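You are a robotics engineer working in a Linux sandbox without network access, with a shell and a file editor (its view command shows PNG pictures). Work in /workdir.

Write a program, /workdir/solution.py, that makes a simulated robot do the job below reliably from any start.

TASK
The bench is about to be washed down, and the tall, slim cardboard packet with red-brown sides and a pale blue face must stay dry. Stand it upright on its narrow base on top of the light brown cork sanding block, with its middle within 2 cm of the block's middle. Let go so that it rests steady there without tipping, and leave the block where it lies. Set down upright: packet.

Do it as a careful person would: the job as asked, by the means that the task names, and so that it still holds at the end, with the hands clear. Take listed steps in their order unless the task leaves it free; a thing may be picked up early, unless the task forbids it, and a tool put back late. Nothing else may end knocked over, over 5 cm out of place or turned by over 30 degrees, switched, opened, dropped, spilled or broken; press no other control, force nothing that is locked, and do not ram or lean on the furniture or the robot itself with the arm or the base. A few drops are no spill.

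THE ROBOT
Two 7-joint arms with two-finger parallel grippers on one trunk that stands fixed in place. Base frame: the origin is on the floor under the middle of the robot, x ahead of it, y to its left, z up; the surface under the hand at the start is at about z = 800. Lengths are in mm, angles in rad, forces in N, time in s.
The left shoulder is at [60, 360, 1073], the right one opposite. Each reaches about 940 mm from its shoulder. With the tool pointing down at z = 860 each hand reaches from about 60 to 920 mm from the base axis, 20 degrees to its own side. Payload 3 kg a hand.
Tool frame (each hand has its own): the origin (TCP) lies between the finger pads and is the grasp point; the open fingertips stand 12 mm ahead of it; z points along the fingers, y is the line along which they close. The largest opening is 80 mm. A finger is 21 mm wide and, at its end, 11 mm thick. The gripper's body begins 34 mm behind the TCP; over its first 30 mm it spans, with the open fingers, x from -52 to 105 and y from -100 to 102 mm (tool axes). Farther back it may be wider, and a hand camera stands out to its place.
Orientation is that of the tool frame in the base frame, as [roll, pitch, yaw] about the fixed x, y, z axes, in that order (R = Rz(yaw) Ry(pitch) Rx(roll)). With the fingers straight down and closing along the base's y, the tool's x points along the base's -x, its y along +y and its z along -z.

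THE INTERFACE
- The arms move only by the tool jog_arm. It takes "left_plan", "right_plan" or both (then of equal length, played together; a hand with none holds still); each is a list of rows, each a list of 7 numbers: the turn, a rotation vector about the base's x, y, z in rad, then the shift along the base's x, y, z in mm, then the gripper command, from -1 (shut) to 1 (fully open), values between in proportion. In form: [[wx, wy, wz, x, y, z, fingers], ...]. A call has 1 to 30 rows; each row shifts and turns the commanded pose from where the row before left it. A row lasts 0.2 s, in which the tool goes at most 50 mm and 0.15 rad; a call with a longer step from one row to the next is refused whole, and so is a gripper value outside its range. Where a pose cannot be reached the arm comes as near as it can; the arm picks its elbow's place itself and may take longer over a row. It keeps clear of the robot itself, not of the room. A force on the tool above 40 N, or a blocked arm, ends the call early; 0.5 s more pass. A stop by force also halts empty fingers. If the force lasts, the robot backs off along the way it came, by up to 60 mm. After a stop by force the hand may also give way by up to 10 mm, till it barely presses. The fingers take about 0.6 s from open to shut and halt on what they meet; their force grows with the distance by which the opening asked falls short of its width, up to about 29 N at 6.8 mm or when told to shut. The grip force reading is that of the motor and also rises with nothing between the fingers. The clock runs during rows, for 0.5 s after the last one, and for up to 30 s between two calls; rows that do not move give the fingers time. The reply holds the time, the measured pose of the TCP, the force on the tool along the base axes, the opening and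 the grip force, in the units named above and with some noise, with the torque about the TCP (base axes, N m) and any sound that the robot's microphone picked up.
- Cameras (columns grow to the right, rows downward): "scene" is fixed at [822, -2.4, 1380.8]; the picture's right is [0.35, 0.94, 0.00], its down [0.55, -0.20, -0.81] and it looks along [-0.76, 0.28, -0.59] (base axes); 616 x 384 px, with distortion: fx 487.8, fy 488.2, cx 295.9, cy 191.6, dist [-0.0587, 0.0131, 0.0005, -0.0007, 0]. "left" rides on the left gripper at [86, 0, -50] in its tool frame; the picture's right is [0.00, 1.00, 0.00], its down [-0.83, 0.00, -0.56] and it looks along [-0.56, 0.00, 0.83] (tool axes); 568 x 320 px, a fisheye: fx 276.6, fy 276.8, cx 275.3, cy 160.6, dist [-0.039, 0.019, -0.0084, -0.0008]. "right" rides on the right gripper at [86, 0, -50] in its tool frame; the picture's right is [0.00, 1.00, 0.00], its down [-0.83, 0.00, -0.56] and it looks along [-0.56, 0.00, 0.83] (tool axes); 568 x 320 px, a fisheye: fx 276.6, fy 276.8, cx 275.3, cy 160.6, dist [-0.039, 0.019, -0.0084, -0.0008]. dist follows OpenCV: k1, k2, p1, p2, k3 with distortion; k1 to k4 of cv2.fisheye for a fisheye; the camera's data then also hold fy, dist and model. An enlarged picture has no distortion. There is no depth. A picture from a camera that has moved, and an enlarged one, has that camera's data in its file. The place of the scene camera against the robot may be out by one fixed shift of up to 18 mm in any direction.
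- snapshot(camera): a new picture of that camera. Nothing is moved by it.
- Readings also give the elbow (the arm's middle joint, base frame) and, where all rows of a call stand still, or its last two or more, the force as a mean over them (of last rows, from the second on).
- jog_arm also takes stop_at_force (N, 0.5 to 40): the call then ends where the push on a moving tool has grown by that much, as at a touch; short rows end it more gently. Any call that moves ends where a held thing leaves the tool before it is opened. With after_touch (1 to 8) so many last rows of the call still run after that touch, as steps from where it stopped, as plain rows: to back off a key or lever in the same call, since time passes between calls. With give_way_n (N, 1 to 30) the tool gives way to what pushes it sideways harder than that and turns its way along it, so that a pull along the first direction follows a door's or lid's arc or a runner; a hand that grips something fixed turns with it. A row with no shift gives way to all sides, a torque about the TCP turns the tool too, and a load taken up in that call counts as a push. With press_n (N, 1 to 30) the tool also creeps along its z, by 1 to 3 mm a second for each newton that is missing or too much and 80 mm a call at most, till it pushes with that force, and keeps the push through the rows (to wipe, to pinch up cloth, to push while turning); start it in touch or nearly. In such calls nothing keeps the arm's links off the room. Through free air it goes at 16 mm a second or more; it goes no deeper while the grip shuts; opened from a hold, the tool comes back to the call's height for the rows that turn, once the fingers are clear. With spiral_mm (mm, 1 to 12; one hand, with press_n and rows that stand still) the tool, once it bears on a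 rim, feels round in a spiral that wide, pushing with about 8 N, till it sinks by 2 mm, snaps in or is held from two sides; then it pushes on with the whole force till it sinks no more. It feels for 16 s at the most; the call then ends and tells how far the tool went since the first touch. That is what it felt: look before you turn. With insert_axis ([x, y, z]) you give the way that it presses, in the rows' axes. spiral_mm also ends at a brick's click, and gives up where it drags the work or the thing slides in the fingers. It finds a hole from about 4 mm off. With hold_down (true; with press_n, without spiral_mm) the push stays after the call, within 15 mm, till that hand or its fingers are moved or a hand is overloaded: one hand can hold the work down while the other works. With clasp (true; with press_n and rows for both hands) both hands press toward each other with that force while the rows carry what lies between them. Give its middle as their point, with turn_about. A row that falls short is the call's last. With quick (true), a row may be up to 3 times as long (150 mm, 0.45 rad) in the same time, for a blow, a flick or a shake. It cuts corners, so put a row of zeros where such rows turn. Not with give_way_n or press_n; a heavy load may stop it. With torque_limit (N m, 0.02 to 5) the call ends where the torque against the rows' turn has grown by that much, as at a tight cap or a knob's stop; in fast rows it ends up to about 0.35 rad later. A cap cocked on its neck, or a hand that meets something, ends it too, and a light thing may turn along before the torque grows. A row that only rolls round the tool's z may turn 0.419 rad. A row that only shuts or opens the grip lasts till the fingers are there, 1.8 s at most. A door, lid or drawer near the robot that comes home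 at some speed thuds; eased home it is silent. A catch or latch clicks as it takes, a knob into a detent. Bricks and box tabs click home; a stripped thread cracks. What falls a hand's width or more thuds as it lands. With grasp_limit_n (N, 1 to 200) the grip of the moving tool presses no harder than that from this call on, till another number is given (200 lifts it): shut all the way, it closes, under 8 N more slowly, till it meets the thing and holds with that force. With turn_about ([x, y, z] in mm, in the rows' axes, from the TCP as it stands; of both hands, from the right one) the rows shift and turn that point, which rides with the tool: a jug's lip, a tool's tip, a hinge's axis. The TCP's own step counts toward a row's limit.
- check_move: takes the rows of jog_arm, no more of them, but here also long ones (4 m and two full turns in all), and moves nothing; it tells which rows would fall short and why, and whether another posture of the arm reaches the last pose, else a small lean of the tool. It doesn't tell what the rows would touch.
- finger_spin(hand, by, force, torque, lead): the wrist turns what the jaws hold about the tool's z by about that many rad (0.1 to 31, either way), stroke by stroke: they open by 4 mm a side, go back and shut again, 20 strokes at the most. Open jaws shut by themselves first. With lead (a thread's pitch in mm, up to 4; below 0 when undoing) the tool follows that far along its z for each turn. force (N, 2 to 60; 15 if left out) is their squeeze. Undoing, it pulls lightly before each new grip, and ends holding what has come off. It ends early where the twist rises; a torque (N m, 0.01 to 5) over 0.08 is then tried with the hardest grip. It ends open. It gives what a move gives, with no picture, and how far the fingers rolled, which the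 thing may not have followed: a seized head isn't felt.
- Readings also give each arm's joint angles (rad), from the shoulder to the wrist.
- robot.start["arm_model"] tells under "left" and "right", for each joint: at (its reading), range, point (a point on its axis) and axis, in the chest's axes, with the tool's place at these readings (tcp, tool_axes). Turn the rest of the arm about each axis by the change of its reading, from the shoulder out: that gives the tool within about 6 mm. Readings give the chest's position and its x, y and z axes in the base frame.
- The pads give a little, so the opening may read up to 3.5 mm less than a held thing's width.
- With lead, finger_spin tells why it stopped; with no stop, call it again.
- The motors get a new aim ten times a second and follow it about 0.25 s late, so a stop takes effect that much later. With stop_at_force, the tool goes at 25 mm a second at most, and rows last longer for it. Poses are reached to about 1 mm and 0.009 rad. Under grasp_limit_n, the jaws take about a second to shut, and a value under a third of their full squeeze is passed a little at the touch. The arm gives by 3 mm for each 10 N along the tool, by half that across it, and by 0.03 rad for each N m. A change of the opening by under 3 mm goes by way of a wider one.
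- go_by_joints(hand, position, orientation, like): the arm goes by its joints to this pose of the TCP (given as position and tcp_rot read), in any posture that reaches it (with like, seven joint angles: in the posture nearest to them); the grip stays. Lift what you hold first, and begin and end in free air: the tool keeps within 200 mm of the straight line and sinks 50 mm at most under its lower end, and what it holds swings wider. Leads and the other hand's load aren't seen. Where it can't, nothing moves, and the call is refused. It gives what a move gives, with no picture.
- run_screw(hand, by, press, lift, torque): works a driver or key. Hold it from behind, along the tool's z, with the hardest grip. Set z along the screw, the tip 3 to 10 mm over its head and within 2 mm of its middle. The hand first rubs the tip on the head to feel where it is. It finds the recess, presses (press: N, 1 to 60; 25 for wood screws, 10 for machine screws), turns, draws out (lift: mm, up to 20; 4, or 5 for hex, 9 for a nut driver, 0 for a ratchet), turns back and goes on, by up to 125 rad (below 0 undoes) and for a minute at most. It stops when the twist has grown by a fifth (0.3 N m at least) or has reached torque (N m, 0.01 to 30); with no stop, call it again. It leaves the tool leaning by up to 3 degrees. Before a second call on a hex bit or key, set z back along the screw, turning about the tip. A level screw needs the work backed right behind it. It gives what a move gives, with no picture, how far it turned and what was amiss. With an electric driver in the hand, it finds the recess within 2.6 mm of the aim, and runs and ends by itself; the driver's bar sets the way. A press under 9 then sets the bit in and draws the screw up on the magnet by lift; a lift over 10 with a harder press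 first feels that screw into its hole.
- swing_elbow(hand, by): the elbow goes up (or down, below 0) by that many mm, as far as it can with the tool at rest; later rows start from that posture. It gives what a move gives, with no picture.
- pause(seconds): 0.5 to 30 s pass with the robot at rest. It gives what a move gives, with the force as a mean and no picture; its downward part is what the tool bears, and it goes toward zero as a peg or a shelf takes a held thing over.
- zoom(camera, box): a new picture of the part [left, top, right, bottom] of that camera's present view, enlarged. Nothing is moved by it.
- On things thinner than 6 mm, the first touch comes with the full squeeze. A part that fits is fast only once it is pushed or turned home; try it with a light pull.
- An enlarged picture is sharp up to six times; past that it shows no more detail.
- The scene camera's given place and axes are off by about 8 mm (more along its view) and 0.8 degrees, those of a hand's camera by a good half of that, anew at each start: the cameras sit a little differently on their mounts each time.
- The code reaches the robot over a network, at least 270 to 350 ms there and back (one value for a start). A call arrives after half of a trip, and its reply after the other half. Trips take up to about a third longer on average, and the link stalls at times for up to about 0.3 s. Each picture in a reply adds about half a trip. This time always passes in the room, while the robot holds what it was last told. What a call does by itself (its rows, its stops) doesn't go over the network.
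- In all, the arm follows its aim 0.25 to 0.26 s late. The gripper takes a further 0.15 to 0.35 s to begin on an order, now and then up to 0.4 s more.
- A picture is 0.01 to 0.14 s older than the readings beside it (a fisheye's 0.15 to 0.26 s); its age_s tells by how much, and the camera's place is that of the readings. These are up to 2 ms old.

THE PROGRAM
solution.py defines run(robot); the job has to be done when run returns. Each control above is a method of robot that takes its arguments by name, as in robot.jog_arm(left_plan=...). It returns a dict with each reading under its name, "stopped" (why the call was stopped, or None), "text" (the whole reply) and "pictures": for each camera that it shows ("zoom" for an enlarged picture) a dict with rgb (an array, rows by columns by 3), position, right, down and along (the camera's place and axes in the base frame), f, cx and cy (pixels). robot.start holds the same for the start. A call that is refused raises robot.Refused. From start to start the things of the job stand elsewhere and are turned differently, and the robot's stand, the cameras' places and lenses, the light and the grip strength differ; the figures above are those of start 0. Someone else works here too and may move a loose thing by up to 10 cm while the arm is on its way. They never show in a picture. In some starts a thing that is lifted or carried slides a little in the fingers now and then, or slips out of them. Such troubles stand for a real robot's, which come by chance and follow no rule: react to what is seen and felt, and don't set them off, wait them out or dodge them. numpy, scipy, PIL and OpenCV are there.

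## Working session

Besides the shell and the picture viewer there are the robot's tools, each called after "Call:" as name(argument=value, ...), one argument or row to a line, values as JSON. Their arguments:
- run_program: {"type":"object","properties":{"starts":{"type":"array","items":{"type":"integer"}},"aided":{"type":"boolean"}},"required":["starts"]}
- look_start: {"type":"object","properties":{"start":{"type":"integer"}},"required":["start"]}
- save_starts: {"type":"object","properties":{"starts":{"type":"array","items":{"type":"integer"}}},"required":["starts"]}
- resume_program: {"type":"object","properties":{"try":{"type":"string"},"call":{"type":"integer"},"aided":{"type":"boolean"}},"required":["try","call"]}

Start 0 reads:
t: 0.0
left_position: [368.2, 402.0, 1118.2]
left_tcp_rot: [-3.142, 0.0, -3.141]
left_force: [0.0, 0.1, -0.3]
left_torque: [0.0, -0.02, 0.01]
left_width: 80.0
left_gripper_force: 0.0
left_joint angles: [-0.087, -0.799, -0.04, 2.651, -0.03, 1.29, -0.106]
left_elbow: [-109.8, 346.9, 1353.7]
right_position: [409.2, -32.9, 1105.0]
right_tcp_rot: [3.142, 0.0, -3.141]
right_force: [0.1, -0.7, -0.9]
right_torque: [-0.01, 0.0, 0.0]
right_width: 80.2
right_gripper_force: 0.2
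right_joint angles: [0.583, -0.236, 0.159, 2.239, 0.04, 1.134, 0.721]
right_elbow: [57.2, -347.0, 1401.5]
chest position: [0.2, -0.2, 1072.9]
chest axes: [[1.0, 0.0, 0.0], [0.0, 1.0, 0.0], [0.0, 0.0, 1.0]]
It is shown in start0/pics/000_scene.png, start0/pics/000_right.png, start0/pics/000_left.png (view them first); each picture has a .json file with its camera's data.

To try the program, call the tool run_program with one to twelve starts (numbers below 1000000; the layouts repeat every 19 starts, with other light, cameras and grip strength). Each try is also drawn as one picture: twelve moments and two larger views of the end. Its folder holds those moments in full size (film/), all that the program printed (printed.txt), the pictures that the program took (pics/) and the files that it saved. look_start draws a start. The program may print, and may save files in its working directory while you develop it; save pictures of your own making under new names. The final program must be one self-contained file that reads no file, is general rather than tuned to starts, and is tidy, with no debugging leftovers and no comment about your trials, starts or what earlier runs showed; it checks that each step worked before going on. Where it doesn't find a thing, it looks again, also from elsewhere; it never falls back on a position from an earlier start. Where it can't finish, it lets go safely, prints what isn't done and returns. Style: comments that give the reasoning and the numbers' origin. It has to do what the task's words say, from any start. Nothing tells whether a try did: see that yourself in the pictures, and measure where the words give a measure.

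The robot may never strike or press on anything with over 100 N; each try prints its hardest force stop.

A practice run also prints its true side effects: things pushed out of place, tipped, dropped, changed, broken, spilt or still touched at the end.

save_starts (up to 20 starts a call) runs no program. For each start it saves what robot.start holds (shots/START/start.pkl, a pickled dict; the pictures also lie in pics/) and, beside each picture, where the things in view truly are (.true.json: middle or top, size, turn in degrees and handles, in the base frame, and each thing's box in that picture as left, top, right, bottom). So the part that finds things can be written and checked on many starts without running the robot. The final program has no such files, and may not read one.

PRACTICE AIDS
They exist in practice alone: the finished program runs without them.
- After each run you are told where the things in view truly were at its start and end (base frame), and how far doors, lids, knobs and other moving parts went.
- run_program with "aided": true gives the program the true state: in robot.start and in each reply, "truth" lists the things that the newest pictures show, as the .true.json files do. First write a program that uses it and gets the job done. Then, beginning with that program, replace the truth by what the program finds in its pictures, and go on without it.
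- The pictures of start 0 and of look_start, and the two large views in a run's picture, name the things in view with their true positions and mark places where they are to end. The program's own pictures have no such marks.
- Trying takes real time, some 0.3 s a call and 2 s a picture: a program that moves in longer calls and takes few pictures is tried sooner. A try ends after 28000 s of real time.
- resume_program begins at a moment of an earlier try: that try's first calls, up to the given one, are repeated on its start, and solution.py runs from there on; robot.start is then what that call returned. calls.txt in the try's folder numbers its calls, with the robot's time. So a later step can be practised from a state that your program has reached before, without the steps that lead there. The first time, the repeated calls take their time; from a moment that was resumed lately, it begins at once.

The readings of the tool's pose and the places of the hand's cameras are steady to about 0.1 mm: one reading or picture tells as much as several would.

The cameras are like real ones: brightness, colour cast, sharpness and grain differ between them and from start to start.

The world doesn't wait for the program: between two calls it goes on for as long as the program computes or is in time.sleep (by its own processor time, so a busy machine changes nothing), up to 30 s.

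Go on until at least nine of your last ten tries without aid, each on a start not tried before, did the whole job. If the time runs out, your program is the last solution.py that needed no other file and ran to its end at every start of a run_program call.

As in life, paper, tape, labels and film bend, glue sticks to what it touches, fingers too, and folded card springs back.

```bash
cd /workdir; ls -laR . | head -50; cat start0/pics/*.json; nproc; python3 -V; python3 -c "import cv2,scipy,numpy;print(cv2.__version__,scipy.__version__,numpy.__version__)"
```

```text
.:
total 16
drwxr-xr-x  4 agent agent 4096 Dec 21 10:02 .
drwxr-xr-x 22 root  root  4096 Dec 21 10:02 ..
drwxr-xr-x  2 agent agent 4096 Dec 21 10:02 pics
drwxr-xr-x  3 agent agent 4096 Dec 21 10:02 start0

./pics:
total 8
drwxr-xr-x 2 agent agent 4096 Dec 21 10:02 .
drwxr-xr-x 4 agent agent 4096 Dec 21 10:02 ..

./start0:
total 12
drwxr-xr-x 3 agent agent 4096 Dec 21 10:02 .
drwxr-xr-x 4 agent agent 4096 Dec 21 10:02 ..
drwxr-xr-x 2 agent agent 4096 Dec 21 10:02 pics

./start0/pics:
total 808
drwxr-xr-x 2 agent agent   4096 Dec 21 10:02 .
drwxr-xr-x 3 agent agent   4096 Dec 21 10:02 ..
-rw-r--r-- 1 agent agent    266 Jan  1  1970 000_left.json
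-rw-r--r-- 1 agent agent 238977 Jan  1  1970 000_left.png
-rw-r--r-- 1 agent agent    267 Jan  1  1970 000_right.json
-rw-r--r-- 1 agent agent 267799 Jan  1  1970 000_right.png
-rw-r--r-- 1 agent agent    270 Jan  1  1970 000_scene.json
-rw-r--r-- 1 agent agent 294361 Jan  1  1970 000_scene.png
{"position": [281.8, 402.5, 1169.3], "right": [-0.0004, 1.0, 0.0007], "down": [0.8271, 0.0, 0.5621], "along": [0.5621, 0.0008, -0.8271], "f": 276.6, "cx": 275.3, "cy": 160.6, "fy": 276.8, "dist": [-0.039, 0.019, -0.0084, -0.0008], "model": "fisheye", "age_s": 0.178}{"position": [322.6, -32.2, 1155.0], "right": [-0.0007, 1.0, 0.0006], "down": [0.827, 0.0003, 0.5622], "along": [0.5622, 0.0009, -0.827], "f": 276.6, "cx": 275.3, "cy": 160.6, "fy": 276.8, "dist": [-0.039, 0.019, -0.0084, -0.0008], "model": "fisheye", "age_s": 0.222}{"position": [822.0, -2.4, 1380.8], "right": [0.3465, 0.938, 0.0], "down": [0.5498, -0.2031, -0.8102], "along": [-0.76, 0.2808, -0.5861], "f": 487.8, "cx": 295.9, "cy": 191.6, "fy": 488.2, "dist": [-0.0587, 0.0131, 0.0005, -0.0007, 0], "model": "radial", "age_s": 0.106}2
Python 3.13.15
4.12.0 1.16.1 2.3.5
```

View /workdir/start0/pics/000_scene.png

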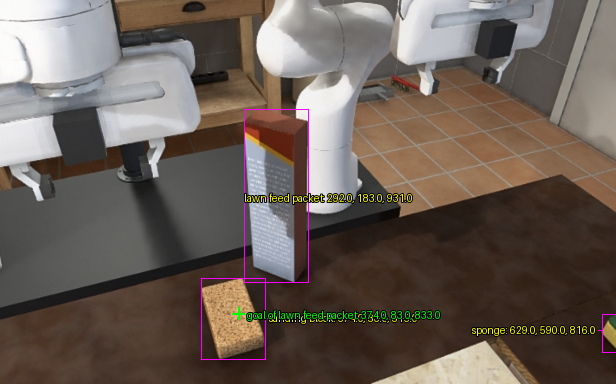

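View /workdir/start0/pics/000_right.png

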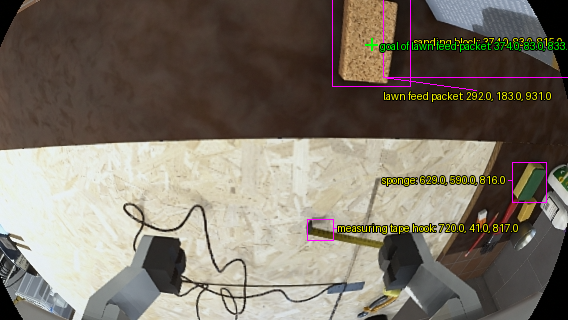

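View /workdir/start0/pics/000_left.png

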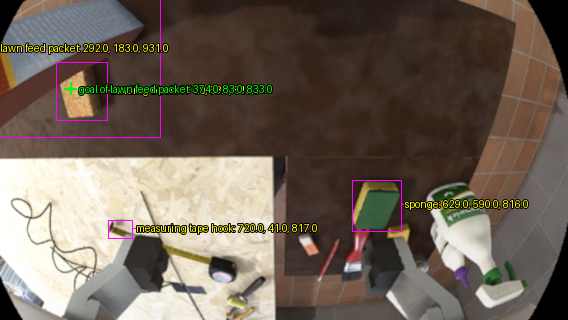

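Call:
save_starts(
  starts=[0,1,2,3,4,5,6,7,8,9,10,11,12,13,14,15,16,17,18],
)

```text
shots/0: start.pkl, pics/000_scene.true.json, pics/000_right.true.json, pics/000_left.true.json
shots/1: start.pkl, pics/000_scene.true.json, pics/000_right.true.json, pics/000_left.true.json
shots/2: start.pkl, pics/000_scene.true.json, pics/000_right.true.json, pics/000_left.true.json
shots/3: start.pkl, pics/000_scene.true.json, pics/000_right.true.json, pics/000_left.true.json
shots/4: start.pkl, pics/000_scene.true.json, pics/000_right.true.json, pics/000_left.true.json
shots/5: start.pkl, pics/000_scene.true.json, pics/000_right.true.json, pics/000_left.true.json
shots/6: start.pkl, pics/000_scene.true.json, pics/000_right.true.json, pics/000_left.true.json
shots/7: start.pkl, pics/000_scene.true.json, pics/000_right.true.json, pics/000_left.true.json
shots/8: start.pkl, pics/000_scene.true.json, pics/000_right.true.json, pics/000_left.true.json
shots/9: start.pkl, pics/000_scene.true.json, pics/000_right.true.json, pics/000_left.true.json
shots/10: start.pkl, pics/000_scene.true.json, pics/000_right.true.json, pics/000_left.true.json
shots/11: start.pkl, pics/000_scene.true.json, pics/000_right.true.json, pics/000_left.true.json
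shots/12: start.pkl, pics/000_scene.true.json, pics/000_right.true.json, pics/000_left.true.json
shots/13: start.pkl, pics/000_scene.true.json, pics/000_right.true.json, pics/000_left.true.json
shots/14: start.pkl, pics/000_scene.true.json, pics/000_right.true.json, pics/000_left.true.json
shots/15: start.pkl, pics/000_scene.true.json, pics/000_right.true.json, pics/000_left.true.json
shots/16: start.pkl, pics/000_scene.true.json, pics/000_right.true.json, pics/000_left.true.json
shots/17: start.pkl, pics/000_scene.true.json, pics/000_right.true.json, pics/000_left.true.json
shots/18: start.pkl, pics/000_scene.true.json, pics/000_right.true.json, pics/000_left.true.json
```

```bash
cd /workdir; cat shots/0/pics/*.true.json; echo; ls shots/0/pics; python3 -c "
import pickle
s=pickle.load(open('shots/0/start.pkl','rb'))
for k,v in s.items():
    if k=='pictures':
        for c,p in v.items(): print(c,{a:(b if a!='rgb' else b.shape) for a,b in p.items()})
    else: print(k,repr(v))
"
cat > mont.py <<'E'
import cv2,numpy as np,sys
for cam in ['scene','left','right']:
  for part,rng in enumerate([range(0,9),range(9,19)]):
    ims=[]
    for i in rng:
        im=cv2.imread(f'shots/{i}/pics/000_{cam}.png'); cv2.putText(im,str(i),(5,25),0,0.9,(0,255,255),2); ims.append(im)
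    while len(ims)%3: ims.append(ims[0]*0)
    cv2.imwrite(f'pics/m_{cam}{part}.png',np.vstack([np.hstack(ims[j:j+3]) for j in range(0,len(ims),3)]))
E
python3 mont.py
```

```text
{"time_s": 0.0, "things": [{"name": "lawn feed packet", "centre": [292.0, 183.0, 931.0], "size": [75.0, 40.0, 262.0], "yaw": -139.0, "tilt": 0, "foot_top_z": [800.0, 1062.0], "box": [-26, -42, 160, 137]}, {"name": "sanding block", "centre": [374.0, 83.0, 815.0], "size": [110.0, 62.0, 30.0], "yaw": 179.0, "tilt": 0, "foot_top_z": [800.0, 830.0], "box": [56, 62, 107, 120]}, {"name": "measuring tape hook", "centre": [720.0, 41.0, 817.0], "handles": [[709.0, 26.0, 816.0]], "moves": "slides", "axis": [-0.36, -0.93, 0.0], "now": 50.0, "shut_open": [0.0, 50.0], "box": [108, 220, 132, 238]}, {"name": "sponge", "centre": [629.0, 590.0, 816.0], "corners": [[671.0, 556.0, 803.0], [676.0, 616.0, 803.0], [587.0, 624.0, 817.0], [582.0, 564.0, 803.0]], "top_z": 832.0, "box": [352, 180, 401, 231]}]}{"time_s": 0.0, "things": [{"name": "lawn feed packet", "centre": [292.0, 183.0, 931.0], "size": [75.0, 40.0, 262.0], "yaw": -139.0, "tilt": 0, "foot_top_z": [800.0, 1062.0], "box": [383, -100, 569, 77]}, {"name": "sanding block", "centre": [374.0, 83.0, 815.0], "size": [110.0, 62.0, 30.0], "yaw": 179.0, "tilt": 0, "foot_top_z": [800.0, 830.0], "box": [332, -7, 410, 86]}, {"name": "measuring tape hook", "centre": [720.0, 41.0, 817.0], "handles": [[709.0, 26.0, 816.0]], "moves": "slides", "axis": [-0.36, -0.93, 0.0], "now": 50.0, "shut_open": [0.0, 50.0], "box": [307, 219, 333, 240]}, {"name": "sponge", "centre": [629.0, 590.0, 816.0], "corners": [[671.0, 556.0, 803.0], [676.0, 616.0, 803.0], [587.0, 624.0, 817.0], [582.0, 564.0, 803.0]], "top_z": 832.0, "box": [512, 162, 546, 202]}]}{"time_s": 0.0, "things": [{"name":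 "lawn feed packet", "centre": [292.0, 183.0, 931.0], "size": [75.0, 40.0, 262.0], "yaw": -139.0, "tilt": 0, "foot_top_z": [800.0, 1062.0], "box": [244, 109, 308, 282]}, {"name": "sanding block", "centre": [374.0, 83.0, 815.0], "size": [110.0, 62.0, 30.0], "yaw": 179.0, "tilt": 0, "foot_top_z": [800.0, 830.0], "box": [201, 278, 265, 359]}, {"name": "measuring tape hook", "centre": [720.0, 41.0, 817.0], "handles": [[709.0, 26.0, 816.0]], "moves": "slides", "axis": [-0.36, -0.93, 0.0], "now": 50.0, "shut_open": [0.0, 50.0]}, {"name": "sponge", "centre": [629.0, 590.0, 816.0], "corners": [[671.0, 556.0, 803.0], [676.0, 616.0, 803.0], [587.0, 624.0, 817.0], [582.0, 564.0, 803.0]], "top_z": 832.0, "box": [602, 314, 620, 352]}]}
000_left.json
000_left.png
000_left.true.json
000_right.json
000_right.png
000_right.true.json
000_scene.json
000_scene.png
000_scene.true.json
stopped None
text 't: 0.0\nleft_position: [368.2, 402.0, 1118.2]\nleft_tcp_rot: [-3.142, 0.0, -3.141]\nleft_force: [0.0, 0.1, -0.3]\nleft_torque: [0.0, -0.02, 0.01]\nleft_width: 80.0\nleft_gripper_force: 0.0\nleft_joint angles: [-0.087, -0.799, -0.04, 2.651, -0.03, 1.29, -0.106]\nleft_elbow: [-109.8, 346.9, 1353.7]\nright_position: [409.2, -32.9, 1105.0]\nright_tcp_rot: [3.142, 0.0, -3.141]\nright_force: [0.1, -0.7, -0.9]\nright_torque: [-0.01, 0.0, 0.0]\nright_width: 80.2\nright_gripper_force: 0.2\nright_joint angles: [0.583, -0.236, 0.159, 2.239, 0.04, 1.134, 0.721]\nright_elbow: [57.2, -347.0, 1401.5]\nchest position: [0.2, -0.2, 1072.9]\nchest axes: [[1.0, 0.0, 0.0], [0.0, 1.0, 0.0], [0.0, 0.0, 1.0]]'
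t 0.0
left_position [368.2, 402.0, 1118.2]
left_tcp_rot [-3.142, 0.0, -3.141]
left_force [0.0, 0.1, -0.3]
left_torque [0.0, -0.02, 0.01]
left_width 80.0
left_gripper_force 0.0
left_joint angles [-0.087, -0.799, -0.04, 2.651, -0.03, 1.29, -0.106]
left_elbow [-109.8, 346.9, 1353.7]
right_position [409.2, -32.9, 1105.0]
right_tcp_rot [3.142, 0.0, -3.141]
right_force [0.1, -0.7, -0.9]
right_torque [-0.01, 0.0, 0.0]
right_width 80.2
right_gripper_force 0.2
right_joint angles [0.583, -0.236, 0.159, 2.239, 0.04, 1.134, 0.721]
right_elbow [57.2, -347.0, 1401.5]
chest position [0.2, -0.2, 1072.9]
chest axes [[1.0, 0.0, 0.0], [0.0, 1.0, 0.0], [0.0, 0.0, 1.0]]
scene {'position': array([ 822. ,   -2.4, 1380.8]), 'right': array([0.3465, 0.938 , 0.    ]), 'down': array([ 0.5498, -0.2031, -0.8102]), 'along': array([-0.76  ,  0.2808, -0.5861]), 'f': 487.8, 'cx': 295.9, 'cy': 191.6, 'fy': 488.2, 'dist': array([-0.0587,  0.0131,  0.0005, -0.0007,  0.    ]), 'model': 'radial', 'age_s': 0.106, 'rgb': (384, 616, 3)}
right {'position': array([ 322.6,  -32.2, 1155. ]), 'right': array([-7.e-04,  1.e+00,  6.e-04]), 'down': array([8.270e-01, 3.000e-04, 5.622e-01]), 'along': array([ 0.5622,  0.0009, -0.827 ]), 'f': 276.6, 'cx': 275.3, 'cy': 160.6, 'fy': 276.8, 'dist': array([-0.039 ,  0.019 , -0.0084, -0.0008]), 'model': 'fisheye', 'age_s': 0.222, 'rgb': (320, 568, 3)}
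left {'position': array([ 281.8,  402.5, 1169.3]), 'right': array([-4.e-04,  1.e+00,  7.e-04]), 'down': array([0.8271, 0.    , 0.5621]), 'along': array([ 5.621e-01,  8.000e-04, -8.271e-01]), 'f': 276.6, 'cx': 275.3, 'cy': 160.6, 'fy': 276.8, 'dist': array([-0.039 ,  0.019 , -0.0084, -0.0008]), 'model': 'fisheye', 'age_s': 0.178, 'rgb': (320, 568, 3)}
arm_model {'left': {'at': [-0.08727, -0.79901, -0.03944, 2.65098, -0.0295, 1.28927, -0.10681], 'range': [[-2.86234, 2.86234], [-1.72788, 1.72788], [-2.86234, 2.86234], [0.10472, 3.03687], [-2.86234, 2.86234], [-0.57596, 3.12414], [-3.64774, 2.07694]], 'point': [[60.0, 360.0, 0.0], [60.0, 360.0, 0.0], [-165.6, 340.2, 220.4], [-108.6, 348.5, 279.5], [280.7, 392.6, 252.0], [280.7, 392.6, 252.0], [368.2, 402.0, 145.0]], 'axis': [[0.0, 0.0, -1.0], [-0.0872, 0.9962, 0.0], [0.7139, 0.0625, -0.6975], [-0.1146, 0.993, -0.0283], [-0.9552, -0.1023, 0.2778], [-0.1065, 0.9943, 0.0001], [-0.0001, -0.0001, 1.0]], 'slides': [False, False, False, False, False, False, False], 'tcp': [368.2, 402.0, 45.0], 'tool_axes': [[-1.0, 0.0001, -0.0001], [0.0001, 1.0, 0.0001], [0.0001, 0.0001, -1.0]]}, 'right': {'at': [0.58259, -0.23544, 0.15917, 2.23926, 0.04084, 1.13499, 0.72012], 'range': [[-2.86234, 2.86234], [-1.72788, 1.72788], [-2.86234, 2.86234], [0.10472, 3.03687], [-2.86234, 2.86234], [-0.57596, 3.12414], [-3.64774, 2.07694]], 'point': [[60.0, -360.0, 0.0], [60.0, -360.0, 0.0], [-1.6, -400.6, 307.3], [57.4, -346.1, 326.3], [343.0, -91.0, 239.0], [343.0, -91.0, 239.0], [409.2, -33.0, 132.0]], 'axis': [[0.0, 0.0, 1.0], [-0.5502, 0.8351, 0.0], [-0.1948, -0.1283, 0.9724], [-0.6719, 0.7398, -0.037], [0.6815, 0.5979, -0.422], [-0.6595, 0.7517, 0.0], [0.0001, 0.0001, -1.0]], 'slides': [False, False, False, False, False, False, False], 'tcp': [409.2, -33.0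, 32.0], 'tool_axes': [[-1.0, 0.0, -0.0001], [0.0, 1.0, 0.0001], [0.0001, 0.0001, -1.0]]}}
```

View /workdir/pics/m_scene0.png

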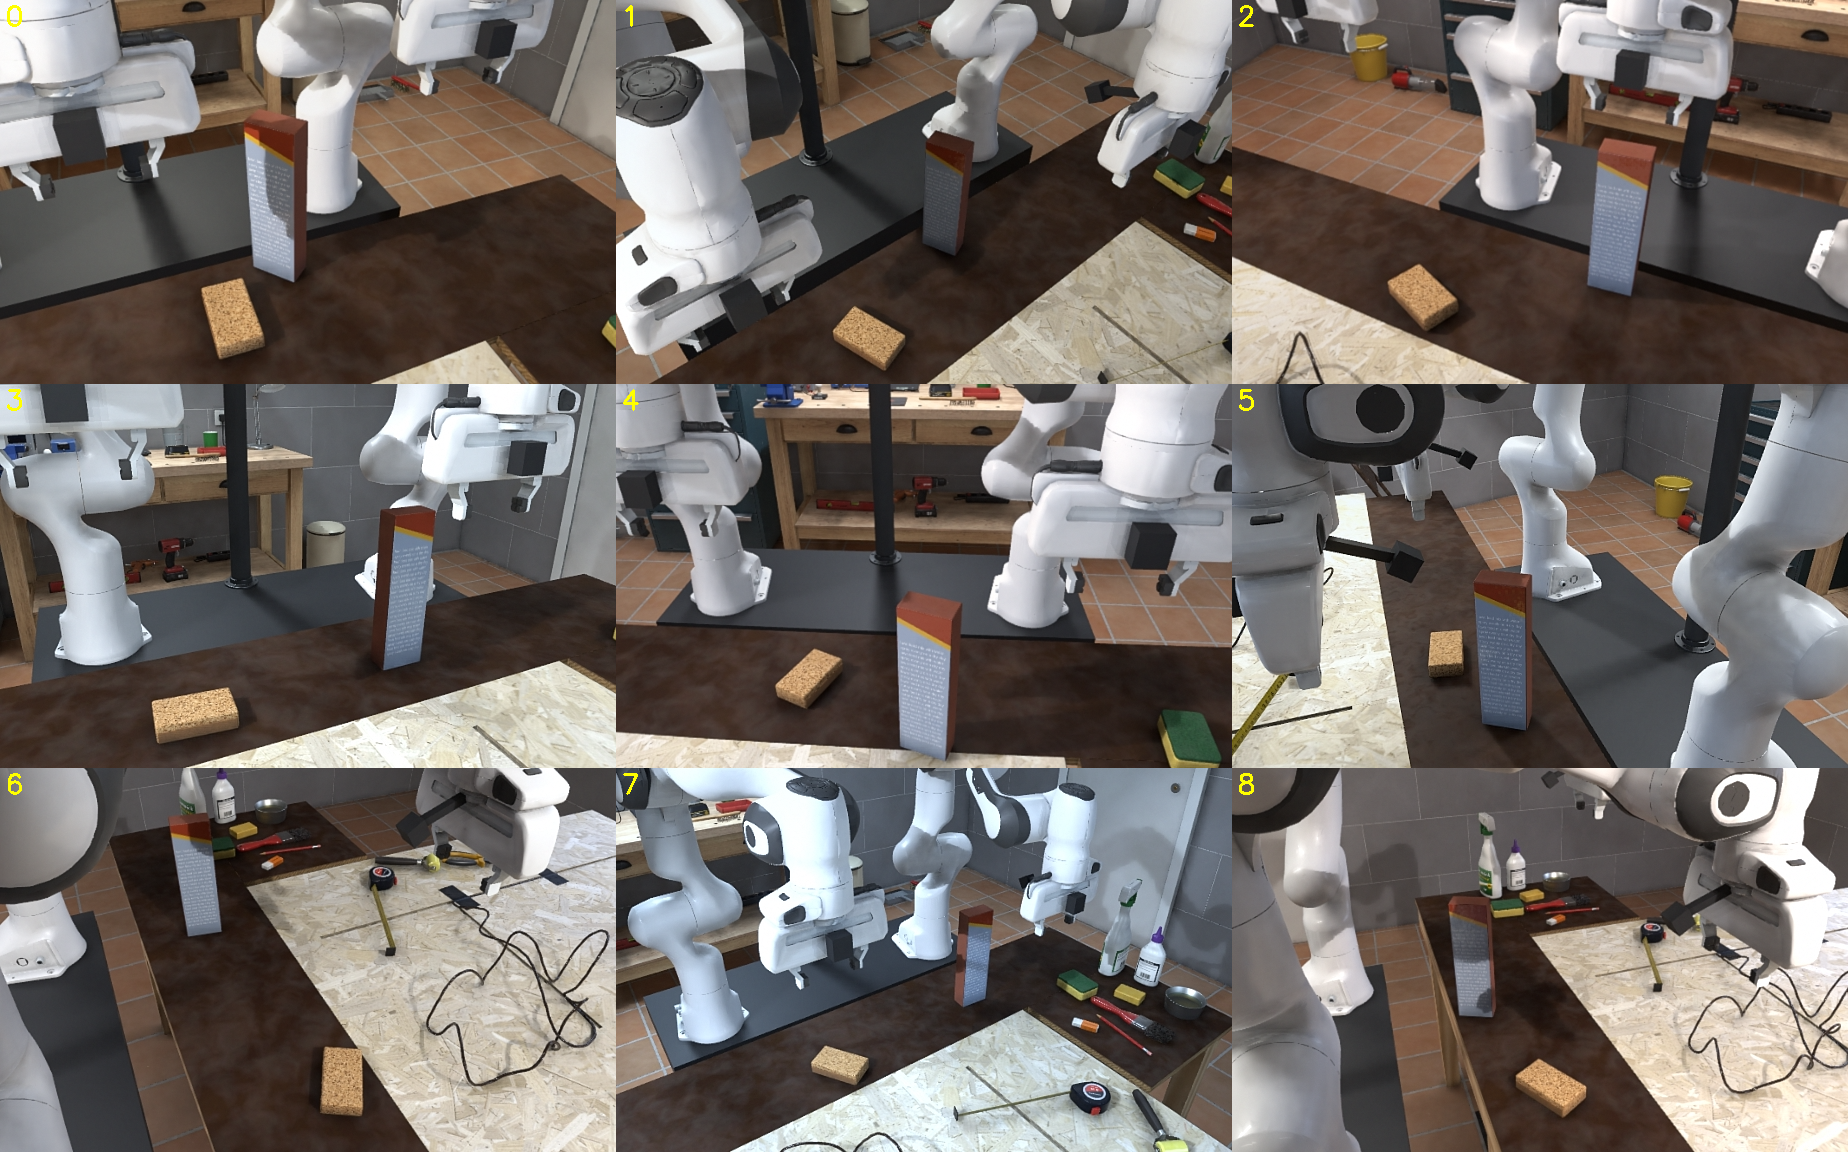

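View /workdir/pics/m_scene1.png

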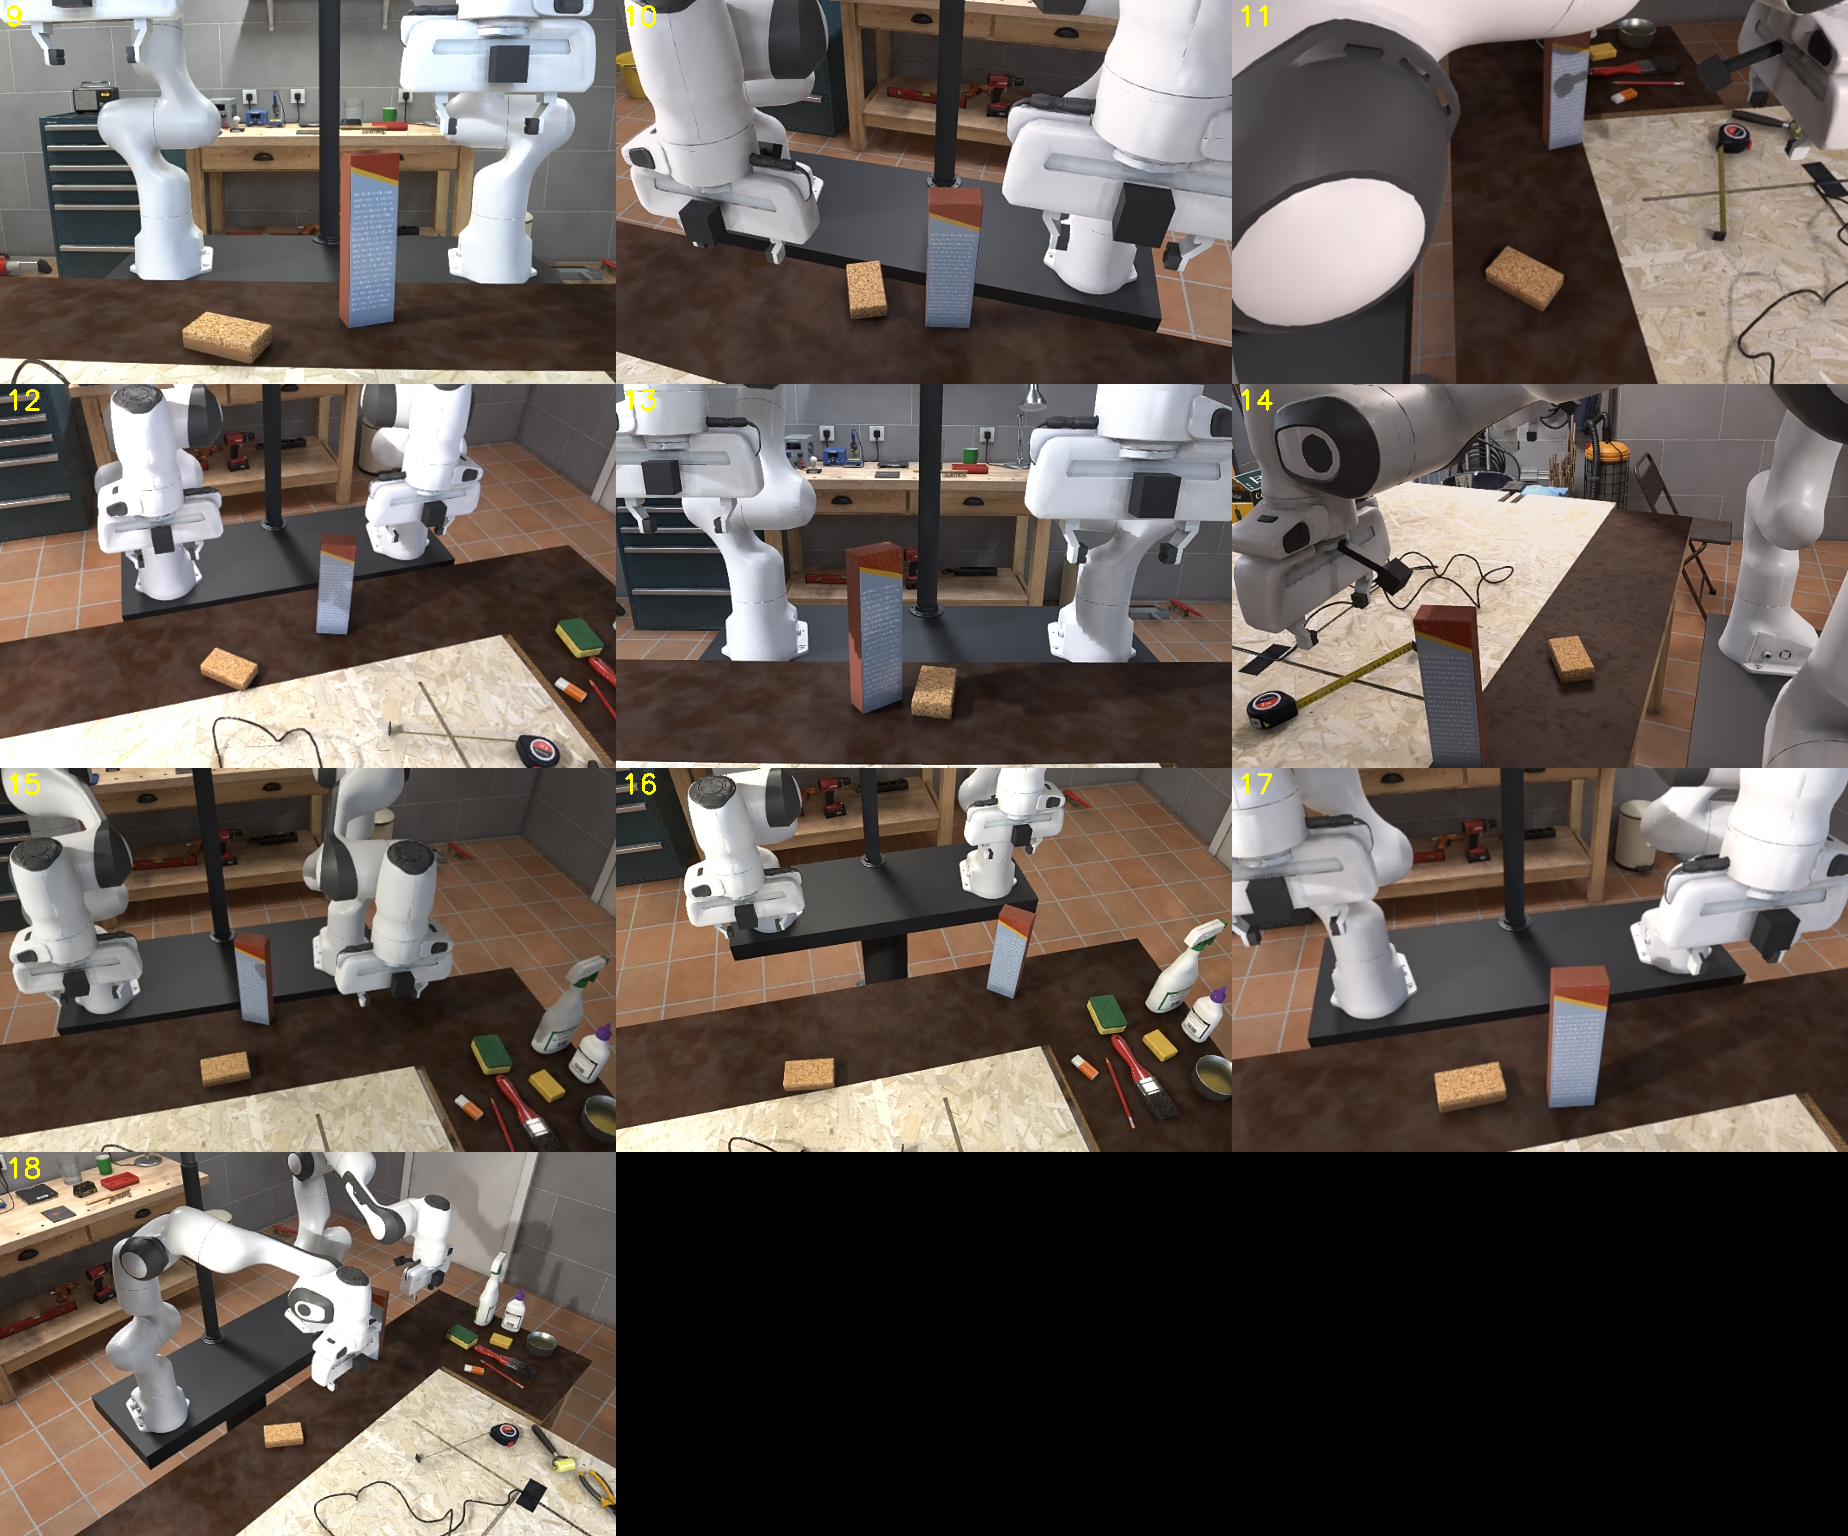

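```bash
cd /workdir; cat > tab.py <<'E'
import json,pickle,numpy as np,glob,sys
for i in map(int,sys.argv[1:]):
    s=pickle.load(open(f'shots/{i}/start.pkl','rb'))
    T={}
    for c in ['scene','left','right']:
        for t in json.load(open(f'shots/{i}/pics/000_{c}.true.json'))['things']: T[t['name']]=t
    p=T['lawn feed packet'];b=T['sanding block']
    print(i,'P',p['centre'],p['size'],p['yaw'],'B',b['centre'],b['size'],b['yaw'],'L',s['left_position'],round(s['left_tcp_rot'][2],2),'R',s['right_position'],round(s['right_tcp_rot'][2],2),'sponge',T.get('sponge',{}).get('centre'), [k for k in T if k not in('lawn feed packet','sanding block','sponge','measuring tape hook')])
E
python3 tab.py $(seq 0 18)
```

```text
0 P [292.0, 183.0, 931.0] [75.0, 40.0, 262.0] -139.0 B [374.0, 83.0, 815.0] [110.0, 62.0, 30.0] 179.0 L [368.2, 402.0, 1118.2] -3.14 R [409.2, -32.9, 1105.0] -3.14 sponge [629.0, 590.0, 816.0] []
1 P [315.0, 25.0, 931.0] [75.0, 40.0, 262.0] -156.0 B [409.0, -225.0, 815.0] [110.0, 62.0, 30.0] 19.0 L [601.7, 113.4, 1156.9] -3.14 R [462.4, -414.5, 1121.4] -3.14 sponge None ['measuring tape', 'tape measure']
2 P [298.0, -49.0, 931.0] [75.0, 40.0, 262.0] -85.0 B [468.0, -311.0, 815.0] [110.0, 62.0, 30.0] 68.0 L [333.8, -37.7, 1143.9] 3.14 R [371.8, -499.0, 1179.7] -3.14 sponge None []
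3 P [415.0, 90.0, 931.0] [75.0, 40.0, 262.0] -90.0 B [448.0, -260.0, 815.0] [110.0, 62.0, 30.0] -94.0 L [575.8, 97.5, 1103.9] 3.14 R [534.0, -366.7, 1169.7] -3.14 sponge None ['measuring tape', 'tape measure']
4 P [517.0, 143.0, 931.0] [75.0, 40.0, 262.0] 71.0 B [396.0, -67.0, 815.0] [110.0, 62.0, 30.0] 156.0 L [597.3, 341.1, 1153.3] 3.14 R [511.8, -173.2, 1162.0] -3.14 sponge [503.0, 540.0, 816.0] ['eraser', 'pencil', 'paint brush', 'measuring tape', 'tape measure', 'beeswax block']
5 P [316.0, 153.0, 931.0] [75.0, 40.0, 262.0] 149.0 B [379.0, -40.0, 815.0] [110.0, 62.0, 30.0] -101.0 L [550.9, 336.3, 1128.0] 3.14 R [405.8, -61.7, 1112.0] -3.14 sponge [550.0, 459.0, 816.0] ['eraser', 'spray bottle trigger', 'spray bottle', 'pencil', 'paint brush', 'beeswax block', 'measuring tape', 'glue bottle', 'tape measure']
6 P [384.0, 225.0, 931.0] [75.0, 40.0, 262.0] -9.0 B [468.0, -263.0, 815.0] [110.0, 62.0, 30.0] -119.0 L [605.9, 205.3, 1192.5] 3.14 R [628.9, -246.7, 1154.0] -3.14 sponge None ['twisted wire', 'measuring tape', 'tape measure', 'eraser']
7 P [416.0, 218.0, 931.0] [75.0, 40.0, 262.0] -94.0 B [455.0, -192.0, 815.0] [110.0, 62.0, 30.0] -148.0 L [613.3, 266.6, 1094.3] 3.14 R [600.6, -263.4, 1160.5] -3.14 sponge [551.0, 490.0, 816.0] ['eraser', 'measuring tape', 'pencil', 'tape measure', 'paint brush', 'tape release button', 'beeswax block', 'seam roller', 'twisted wire']
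8 P [351.0, 92.0, 931.0] [75.0, 40.0, 262.0] -24.0 B [415.0, -193.0, 815.0] [110.0, 62.0, 30.0] 119.0 L [657.2, 222.8, 1189.1] 3.14 R [595.1, -361.4, 1126.3] -3.14 sponge None ['measuring tape', 'tape measure']
9 P [394.0, 55.0, 931.0] [75.0, 40.0, 262.0] -71.0 B [479.0, -145.0, 815.0] [110.0, 62.0, 30.0] 70.0 L [543.5, 175.4, 1116.3] 3.14 R [551.1, -264.3, 1198.1] 3.14 sponge None ['measuring tape', 'eraser', 'tape measure']
10 P [314.0, 111.0, 931.0] [75.0, 40.0, 262.0] 104.0 B [300.0, -40.0, 815.0] [110.0, 62.0, 30.0] 25.0 L [531.8, 286.6, 1201.3] 3.14 R [521.7, -100.2, 1099.8] 3.14 sponge [493.0, 490.0, 816.0] ['measuring tape', 'eraser']
11 P [487.0, 335.0, 931.0] [75.0, 40.0, 262.0] -168.0 B [365.0, -16.0, 815.0] [110.0, 62.0, 30.0] -40.0 L [477.8, 379.8, 1166.2] -3.14 R [647.1, -76.3, 1145.3] -3.14 sponge [540.0, 590.0, 816.0] ['measuring tape', 'twisted wire', 'eraser', 'spray bottle trigger']
12 P [401.0, 9.0, 931.0] [75.0, 40.0, 262.0] 71.0 B [477.0, -253.0, 815.0] [110.0, 62.0, 30.0] -132.0 L [541.6, 104.1, 1158.6] 3.14 R [481.6, -340.1, 1142.3] -3.14 sponge None ['measuring tape']
13 P [329.0, -100.0, 931.0] [75.0, 40.0, 262.0] -56.0 B [320.0, -4.0, 815.0] [110.0, 62.0, 30.0] -10.0 L [565.9, 161.6, 1134.9] 3.14 R [426.9, -329.0, 1123.8] -3.14 sponge None ['measuring tape', 'tape measure', 'eraser', 'pencil']
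14 P [491.0, 197.0, 931.0] [75.0, 40.0, 262.0] -164.0 B [404.0, -93.0, 815.0] [110.0, 62.0, 30.0] -58.0 L [577.0, 296.7, 1096.3] 3.14 R [542.9, -219.7, 1200.0] -3.14 sponge [528.0, 540.0, 816.0] ['eraser', 'measuring tape', 'pencil', 'tape measure', 'paint brush', 'beeswax block']
15 P [291.0, 58.0, 931.0] [75.0, 40.0, 262.0] -118.0 B [454.0, -44.0, 815.0] [110.0, 62.0, 30.0] 92.0 L [612.0, 268.5, 1143.3] 3.14 R [521.6, -256.2, 1165.1] -3.14 sponge None ['measuring tape', 'tape measure', 'eraser', 'pencil']
16 P [542.0, 221.0, 931.0] [75.0, 40.0, 262.0] -130.0 B [693.0, -290.0, 815.0] [110.0, 62.0, 30.0] -98.0 L [483.8, 204.1, 1194.2] 3.14 R [574.9, -332.2, 1166.5] 3.14 sponge None []
17 P [452.0, -23.0, 931.0] [75.0, 40.0, 262.0] 82.0 B [408.0, -183.0, 815.0] [110.0, 62.0, 30.0] -88.0 L [561.2, 121.0, 1152.4] -3.14 R [439.3, -359.5, 1177.2] 3.14 sponge None ['measuring tape', 'tape measure']
18 P [365.0, 294.0, 931.0] [75.0, 40.0, 262.0] 17.0 B [433.0, -182.0, 815.0] [110.0, 62.0, 30.0] 53.0 L [518.8, 312.6, 1122.2] 3.14 R [595.7, -115.7, 1112.0] -3.14 sponge [550.0, 590.0, 816.0] ['eraser', 'measuring tape', 'pencil', 'twisted wire']
```

View /workdir/pics/m_left0.png

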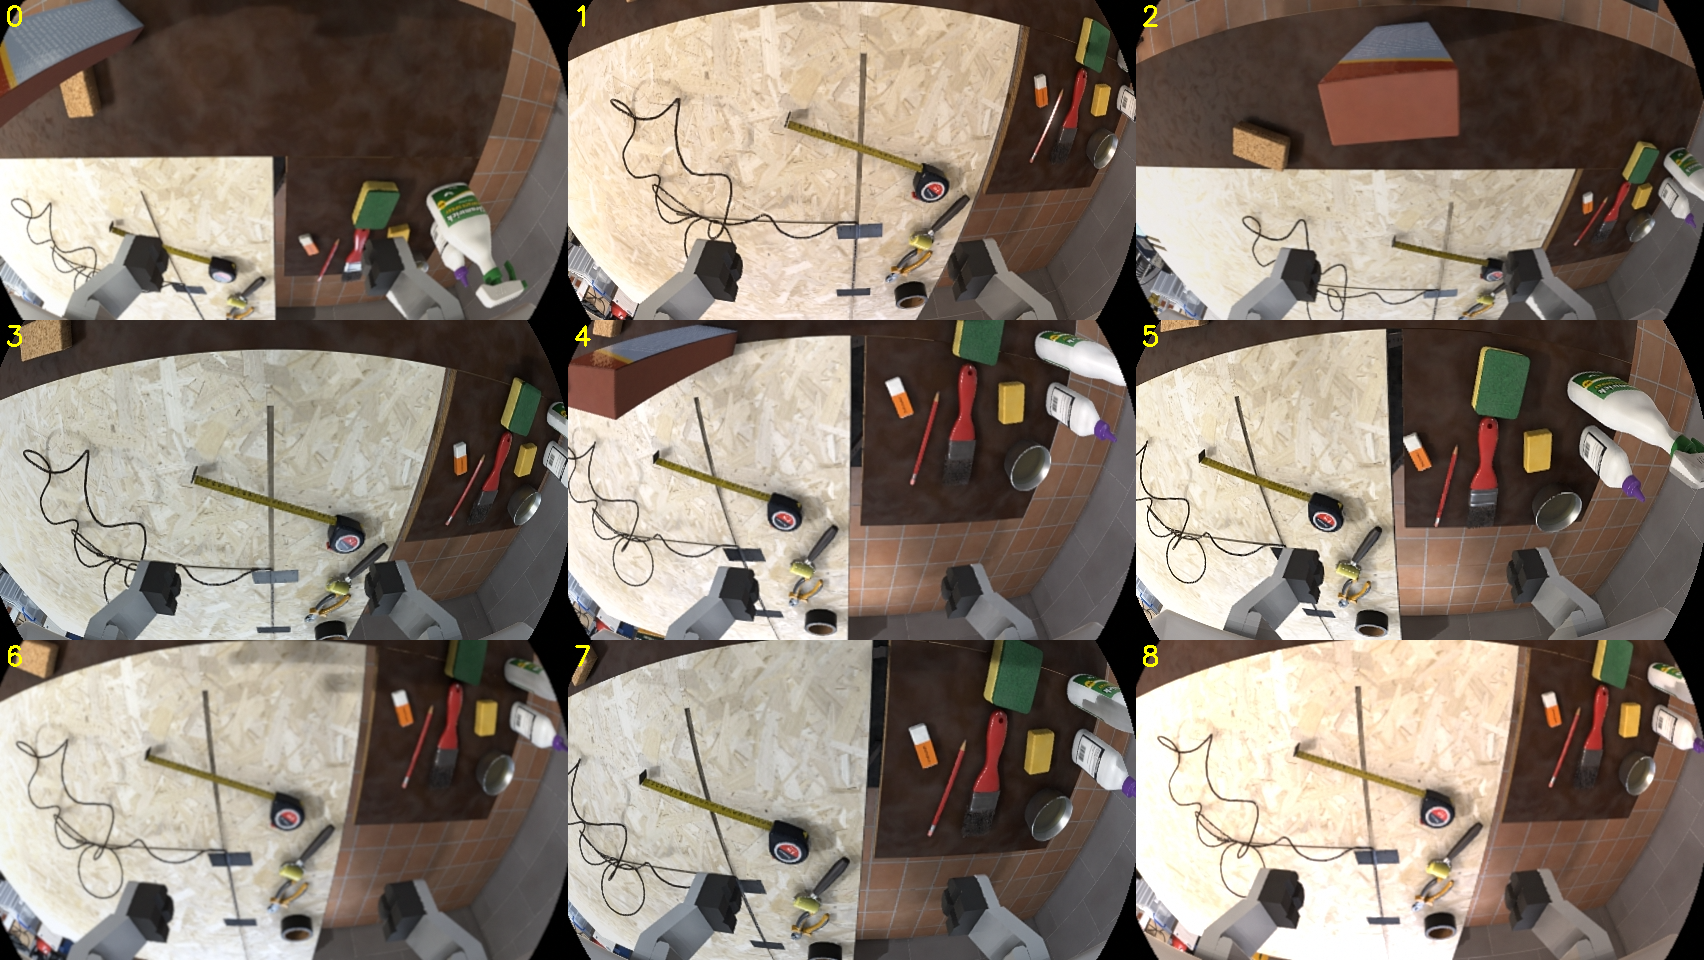

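```bash
cd /workdir; cat > solution.py <<'E'
import numpy as np, pickle
from scipy.spatial.transform import Rotation as Rot
SH={'left':np.array([60,360.]),'right':np.array([60,-360.])}
def down(yaw): return Rot.from_euler('z',yaw)*Rot.from_euler('xyz',[np.pi,0,np.pi])
def wrap(a,p=np.pi): return (a+p/2)%p-p/2
class B:
    def __init__(s,r): s.r=r; s.last=r.start; s.g={'left':1,'right':1}; s.T={}; s.note(r.start,'start')
    def note(s,o,tag):
        s.last={**s.last,**o}
        for t in o.get('truth',[]) if isinstance(o.get('truth',[]),list) else o['truth']['things']: s.T[t['name']]=t
        p=s.T.get('lawn feed packet',{});b=s.T.get('sanding block',{})
        print(tag,'t',o.get('t'),o.get('stopped'),list(o.get('pictures',{})),'P',p.get('centre'),p.get('yaw'),p.get('tilt'),'B',b.get('centre'),b.get('yaw'))
        h=getattr(s,'h',None)
        if h and h+'_position' in o: print('    ',[o[h+k] for k in('_position','_tcp_rot','_force','_torque','_width','_gripper_force','_joint angles')])
    def pose(s,h): return np.array(s.last[h+'_position']),Rot.from_euler('xyz',s.last[h+'_tcp_rot'])
    def move(s,goals,v=40,tag='',**kw):
        n=1;D={}
        for h,(p,R) in goals.items():
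            p0,R0=s.pose(h); d=np.array(p)-p0; w=(R*R0.inv()).as_rotvec(); D[h]=np.r_[w,d]
            n=max(n,int(np.ceil(np.linalg.norm(d)/v)),int(np.ceil(np.linalg.norm(w)/0.13)))
        n=min(n,30)
        o=s.r.jog_arm(**{h+'_plan':[list(map(float,d/n))+[s.g[h]]]*n for h,d in D.items()},**kw); s.note(o,tag); return o
    def grip(s,h,g,**kw):
        s.g[h]=g; o=s.r.jog_arm(**{h+'_plan':[[0]*6+[g]]*4},**kw); s.note(o,'grip'); return o
def run(robot):
    b=B(robot)
    b.move({h:(np.r_[b.pose(h)[0][:2],1250],down(0)) for h in SH},tag='up')
    o=b.move({'left':([300,250,1300],down(0)),'right':([300,-250,1300],down(0))},tag='survey')
    print(o['text'])
    P=b.T['lawn feed packet'];K=b.T['sanding block']
    h=min(SH,key=lambda h:max(np.linalg.norm(np.array(t['centre'][:2])-SH[h]) for t in(P,K))); b.h=h
    oth='left' if h=='right' else 'right'; sg=1 if oth=='left' else -1
    b.move({oth:([300,sg*560,1300],down(0))},tag='park')
    for i in range(3):
        P=b.T['lawn feed packet']; p=np.array(P['centre'][:2]); az=np.arctan2(*(p-SH[h])[::-1])
        y=az+wrap(np.radians(P['yaw'])-az)
        b.move({h:([*p,1130],down(y))},tag='above')
        if np.linalg.norm(np.array(b.T['lawn feed packet']['centre'][:2])-p)<3: break
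    b.move({h:([*p,1036],down(y))},v=20,tag='down')
    b.grip(h,-1)
    b.move({h:([*p,1036+55],down(y))},v=10,tag='lift')
    b.note(robot.pause(seconds=1),'pause')
    for i in range(3):
        K=b.T['sanding block']; k=np.array(K['centre'][:2]); az=np.arctan2(*(k-SH[h])[::-1])
        y=az+wrap(np.radians(K['yaw'])-az)
        b.move({h:([*k,1091],down(y))},v=20,tag='carry')
        if np.linalg.norm(np.array(b.T['sanding block']['centre'][:2])-k)<3: break
    b.move({h:([*k,1060],down(y))},v=3,tag='lower',stop_at_force=3)
    b.note(robot.pause(seconds=1),'pause')
    b.grip(h,1)
    b.move({h:([*k,1200],down(y))},v=20,tag='away')
E
```

```text
(no output)
```

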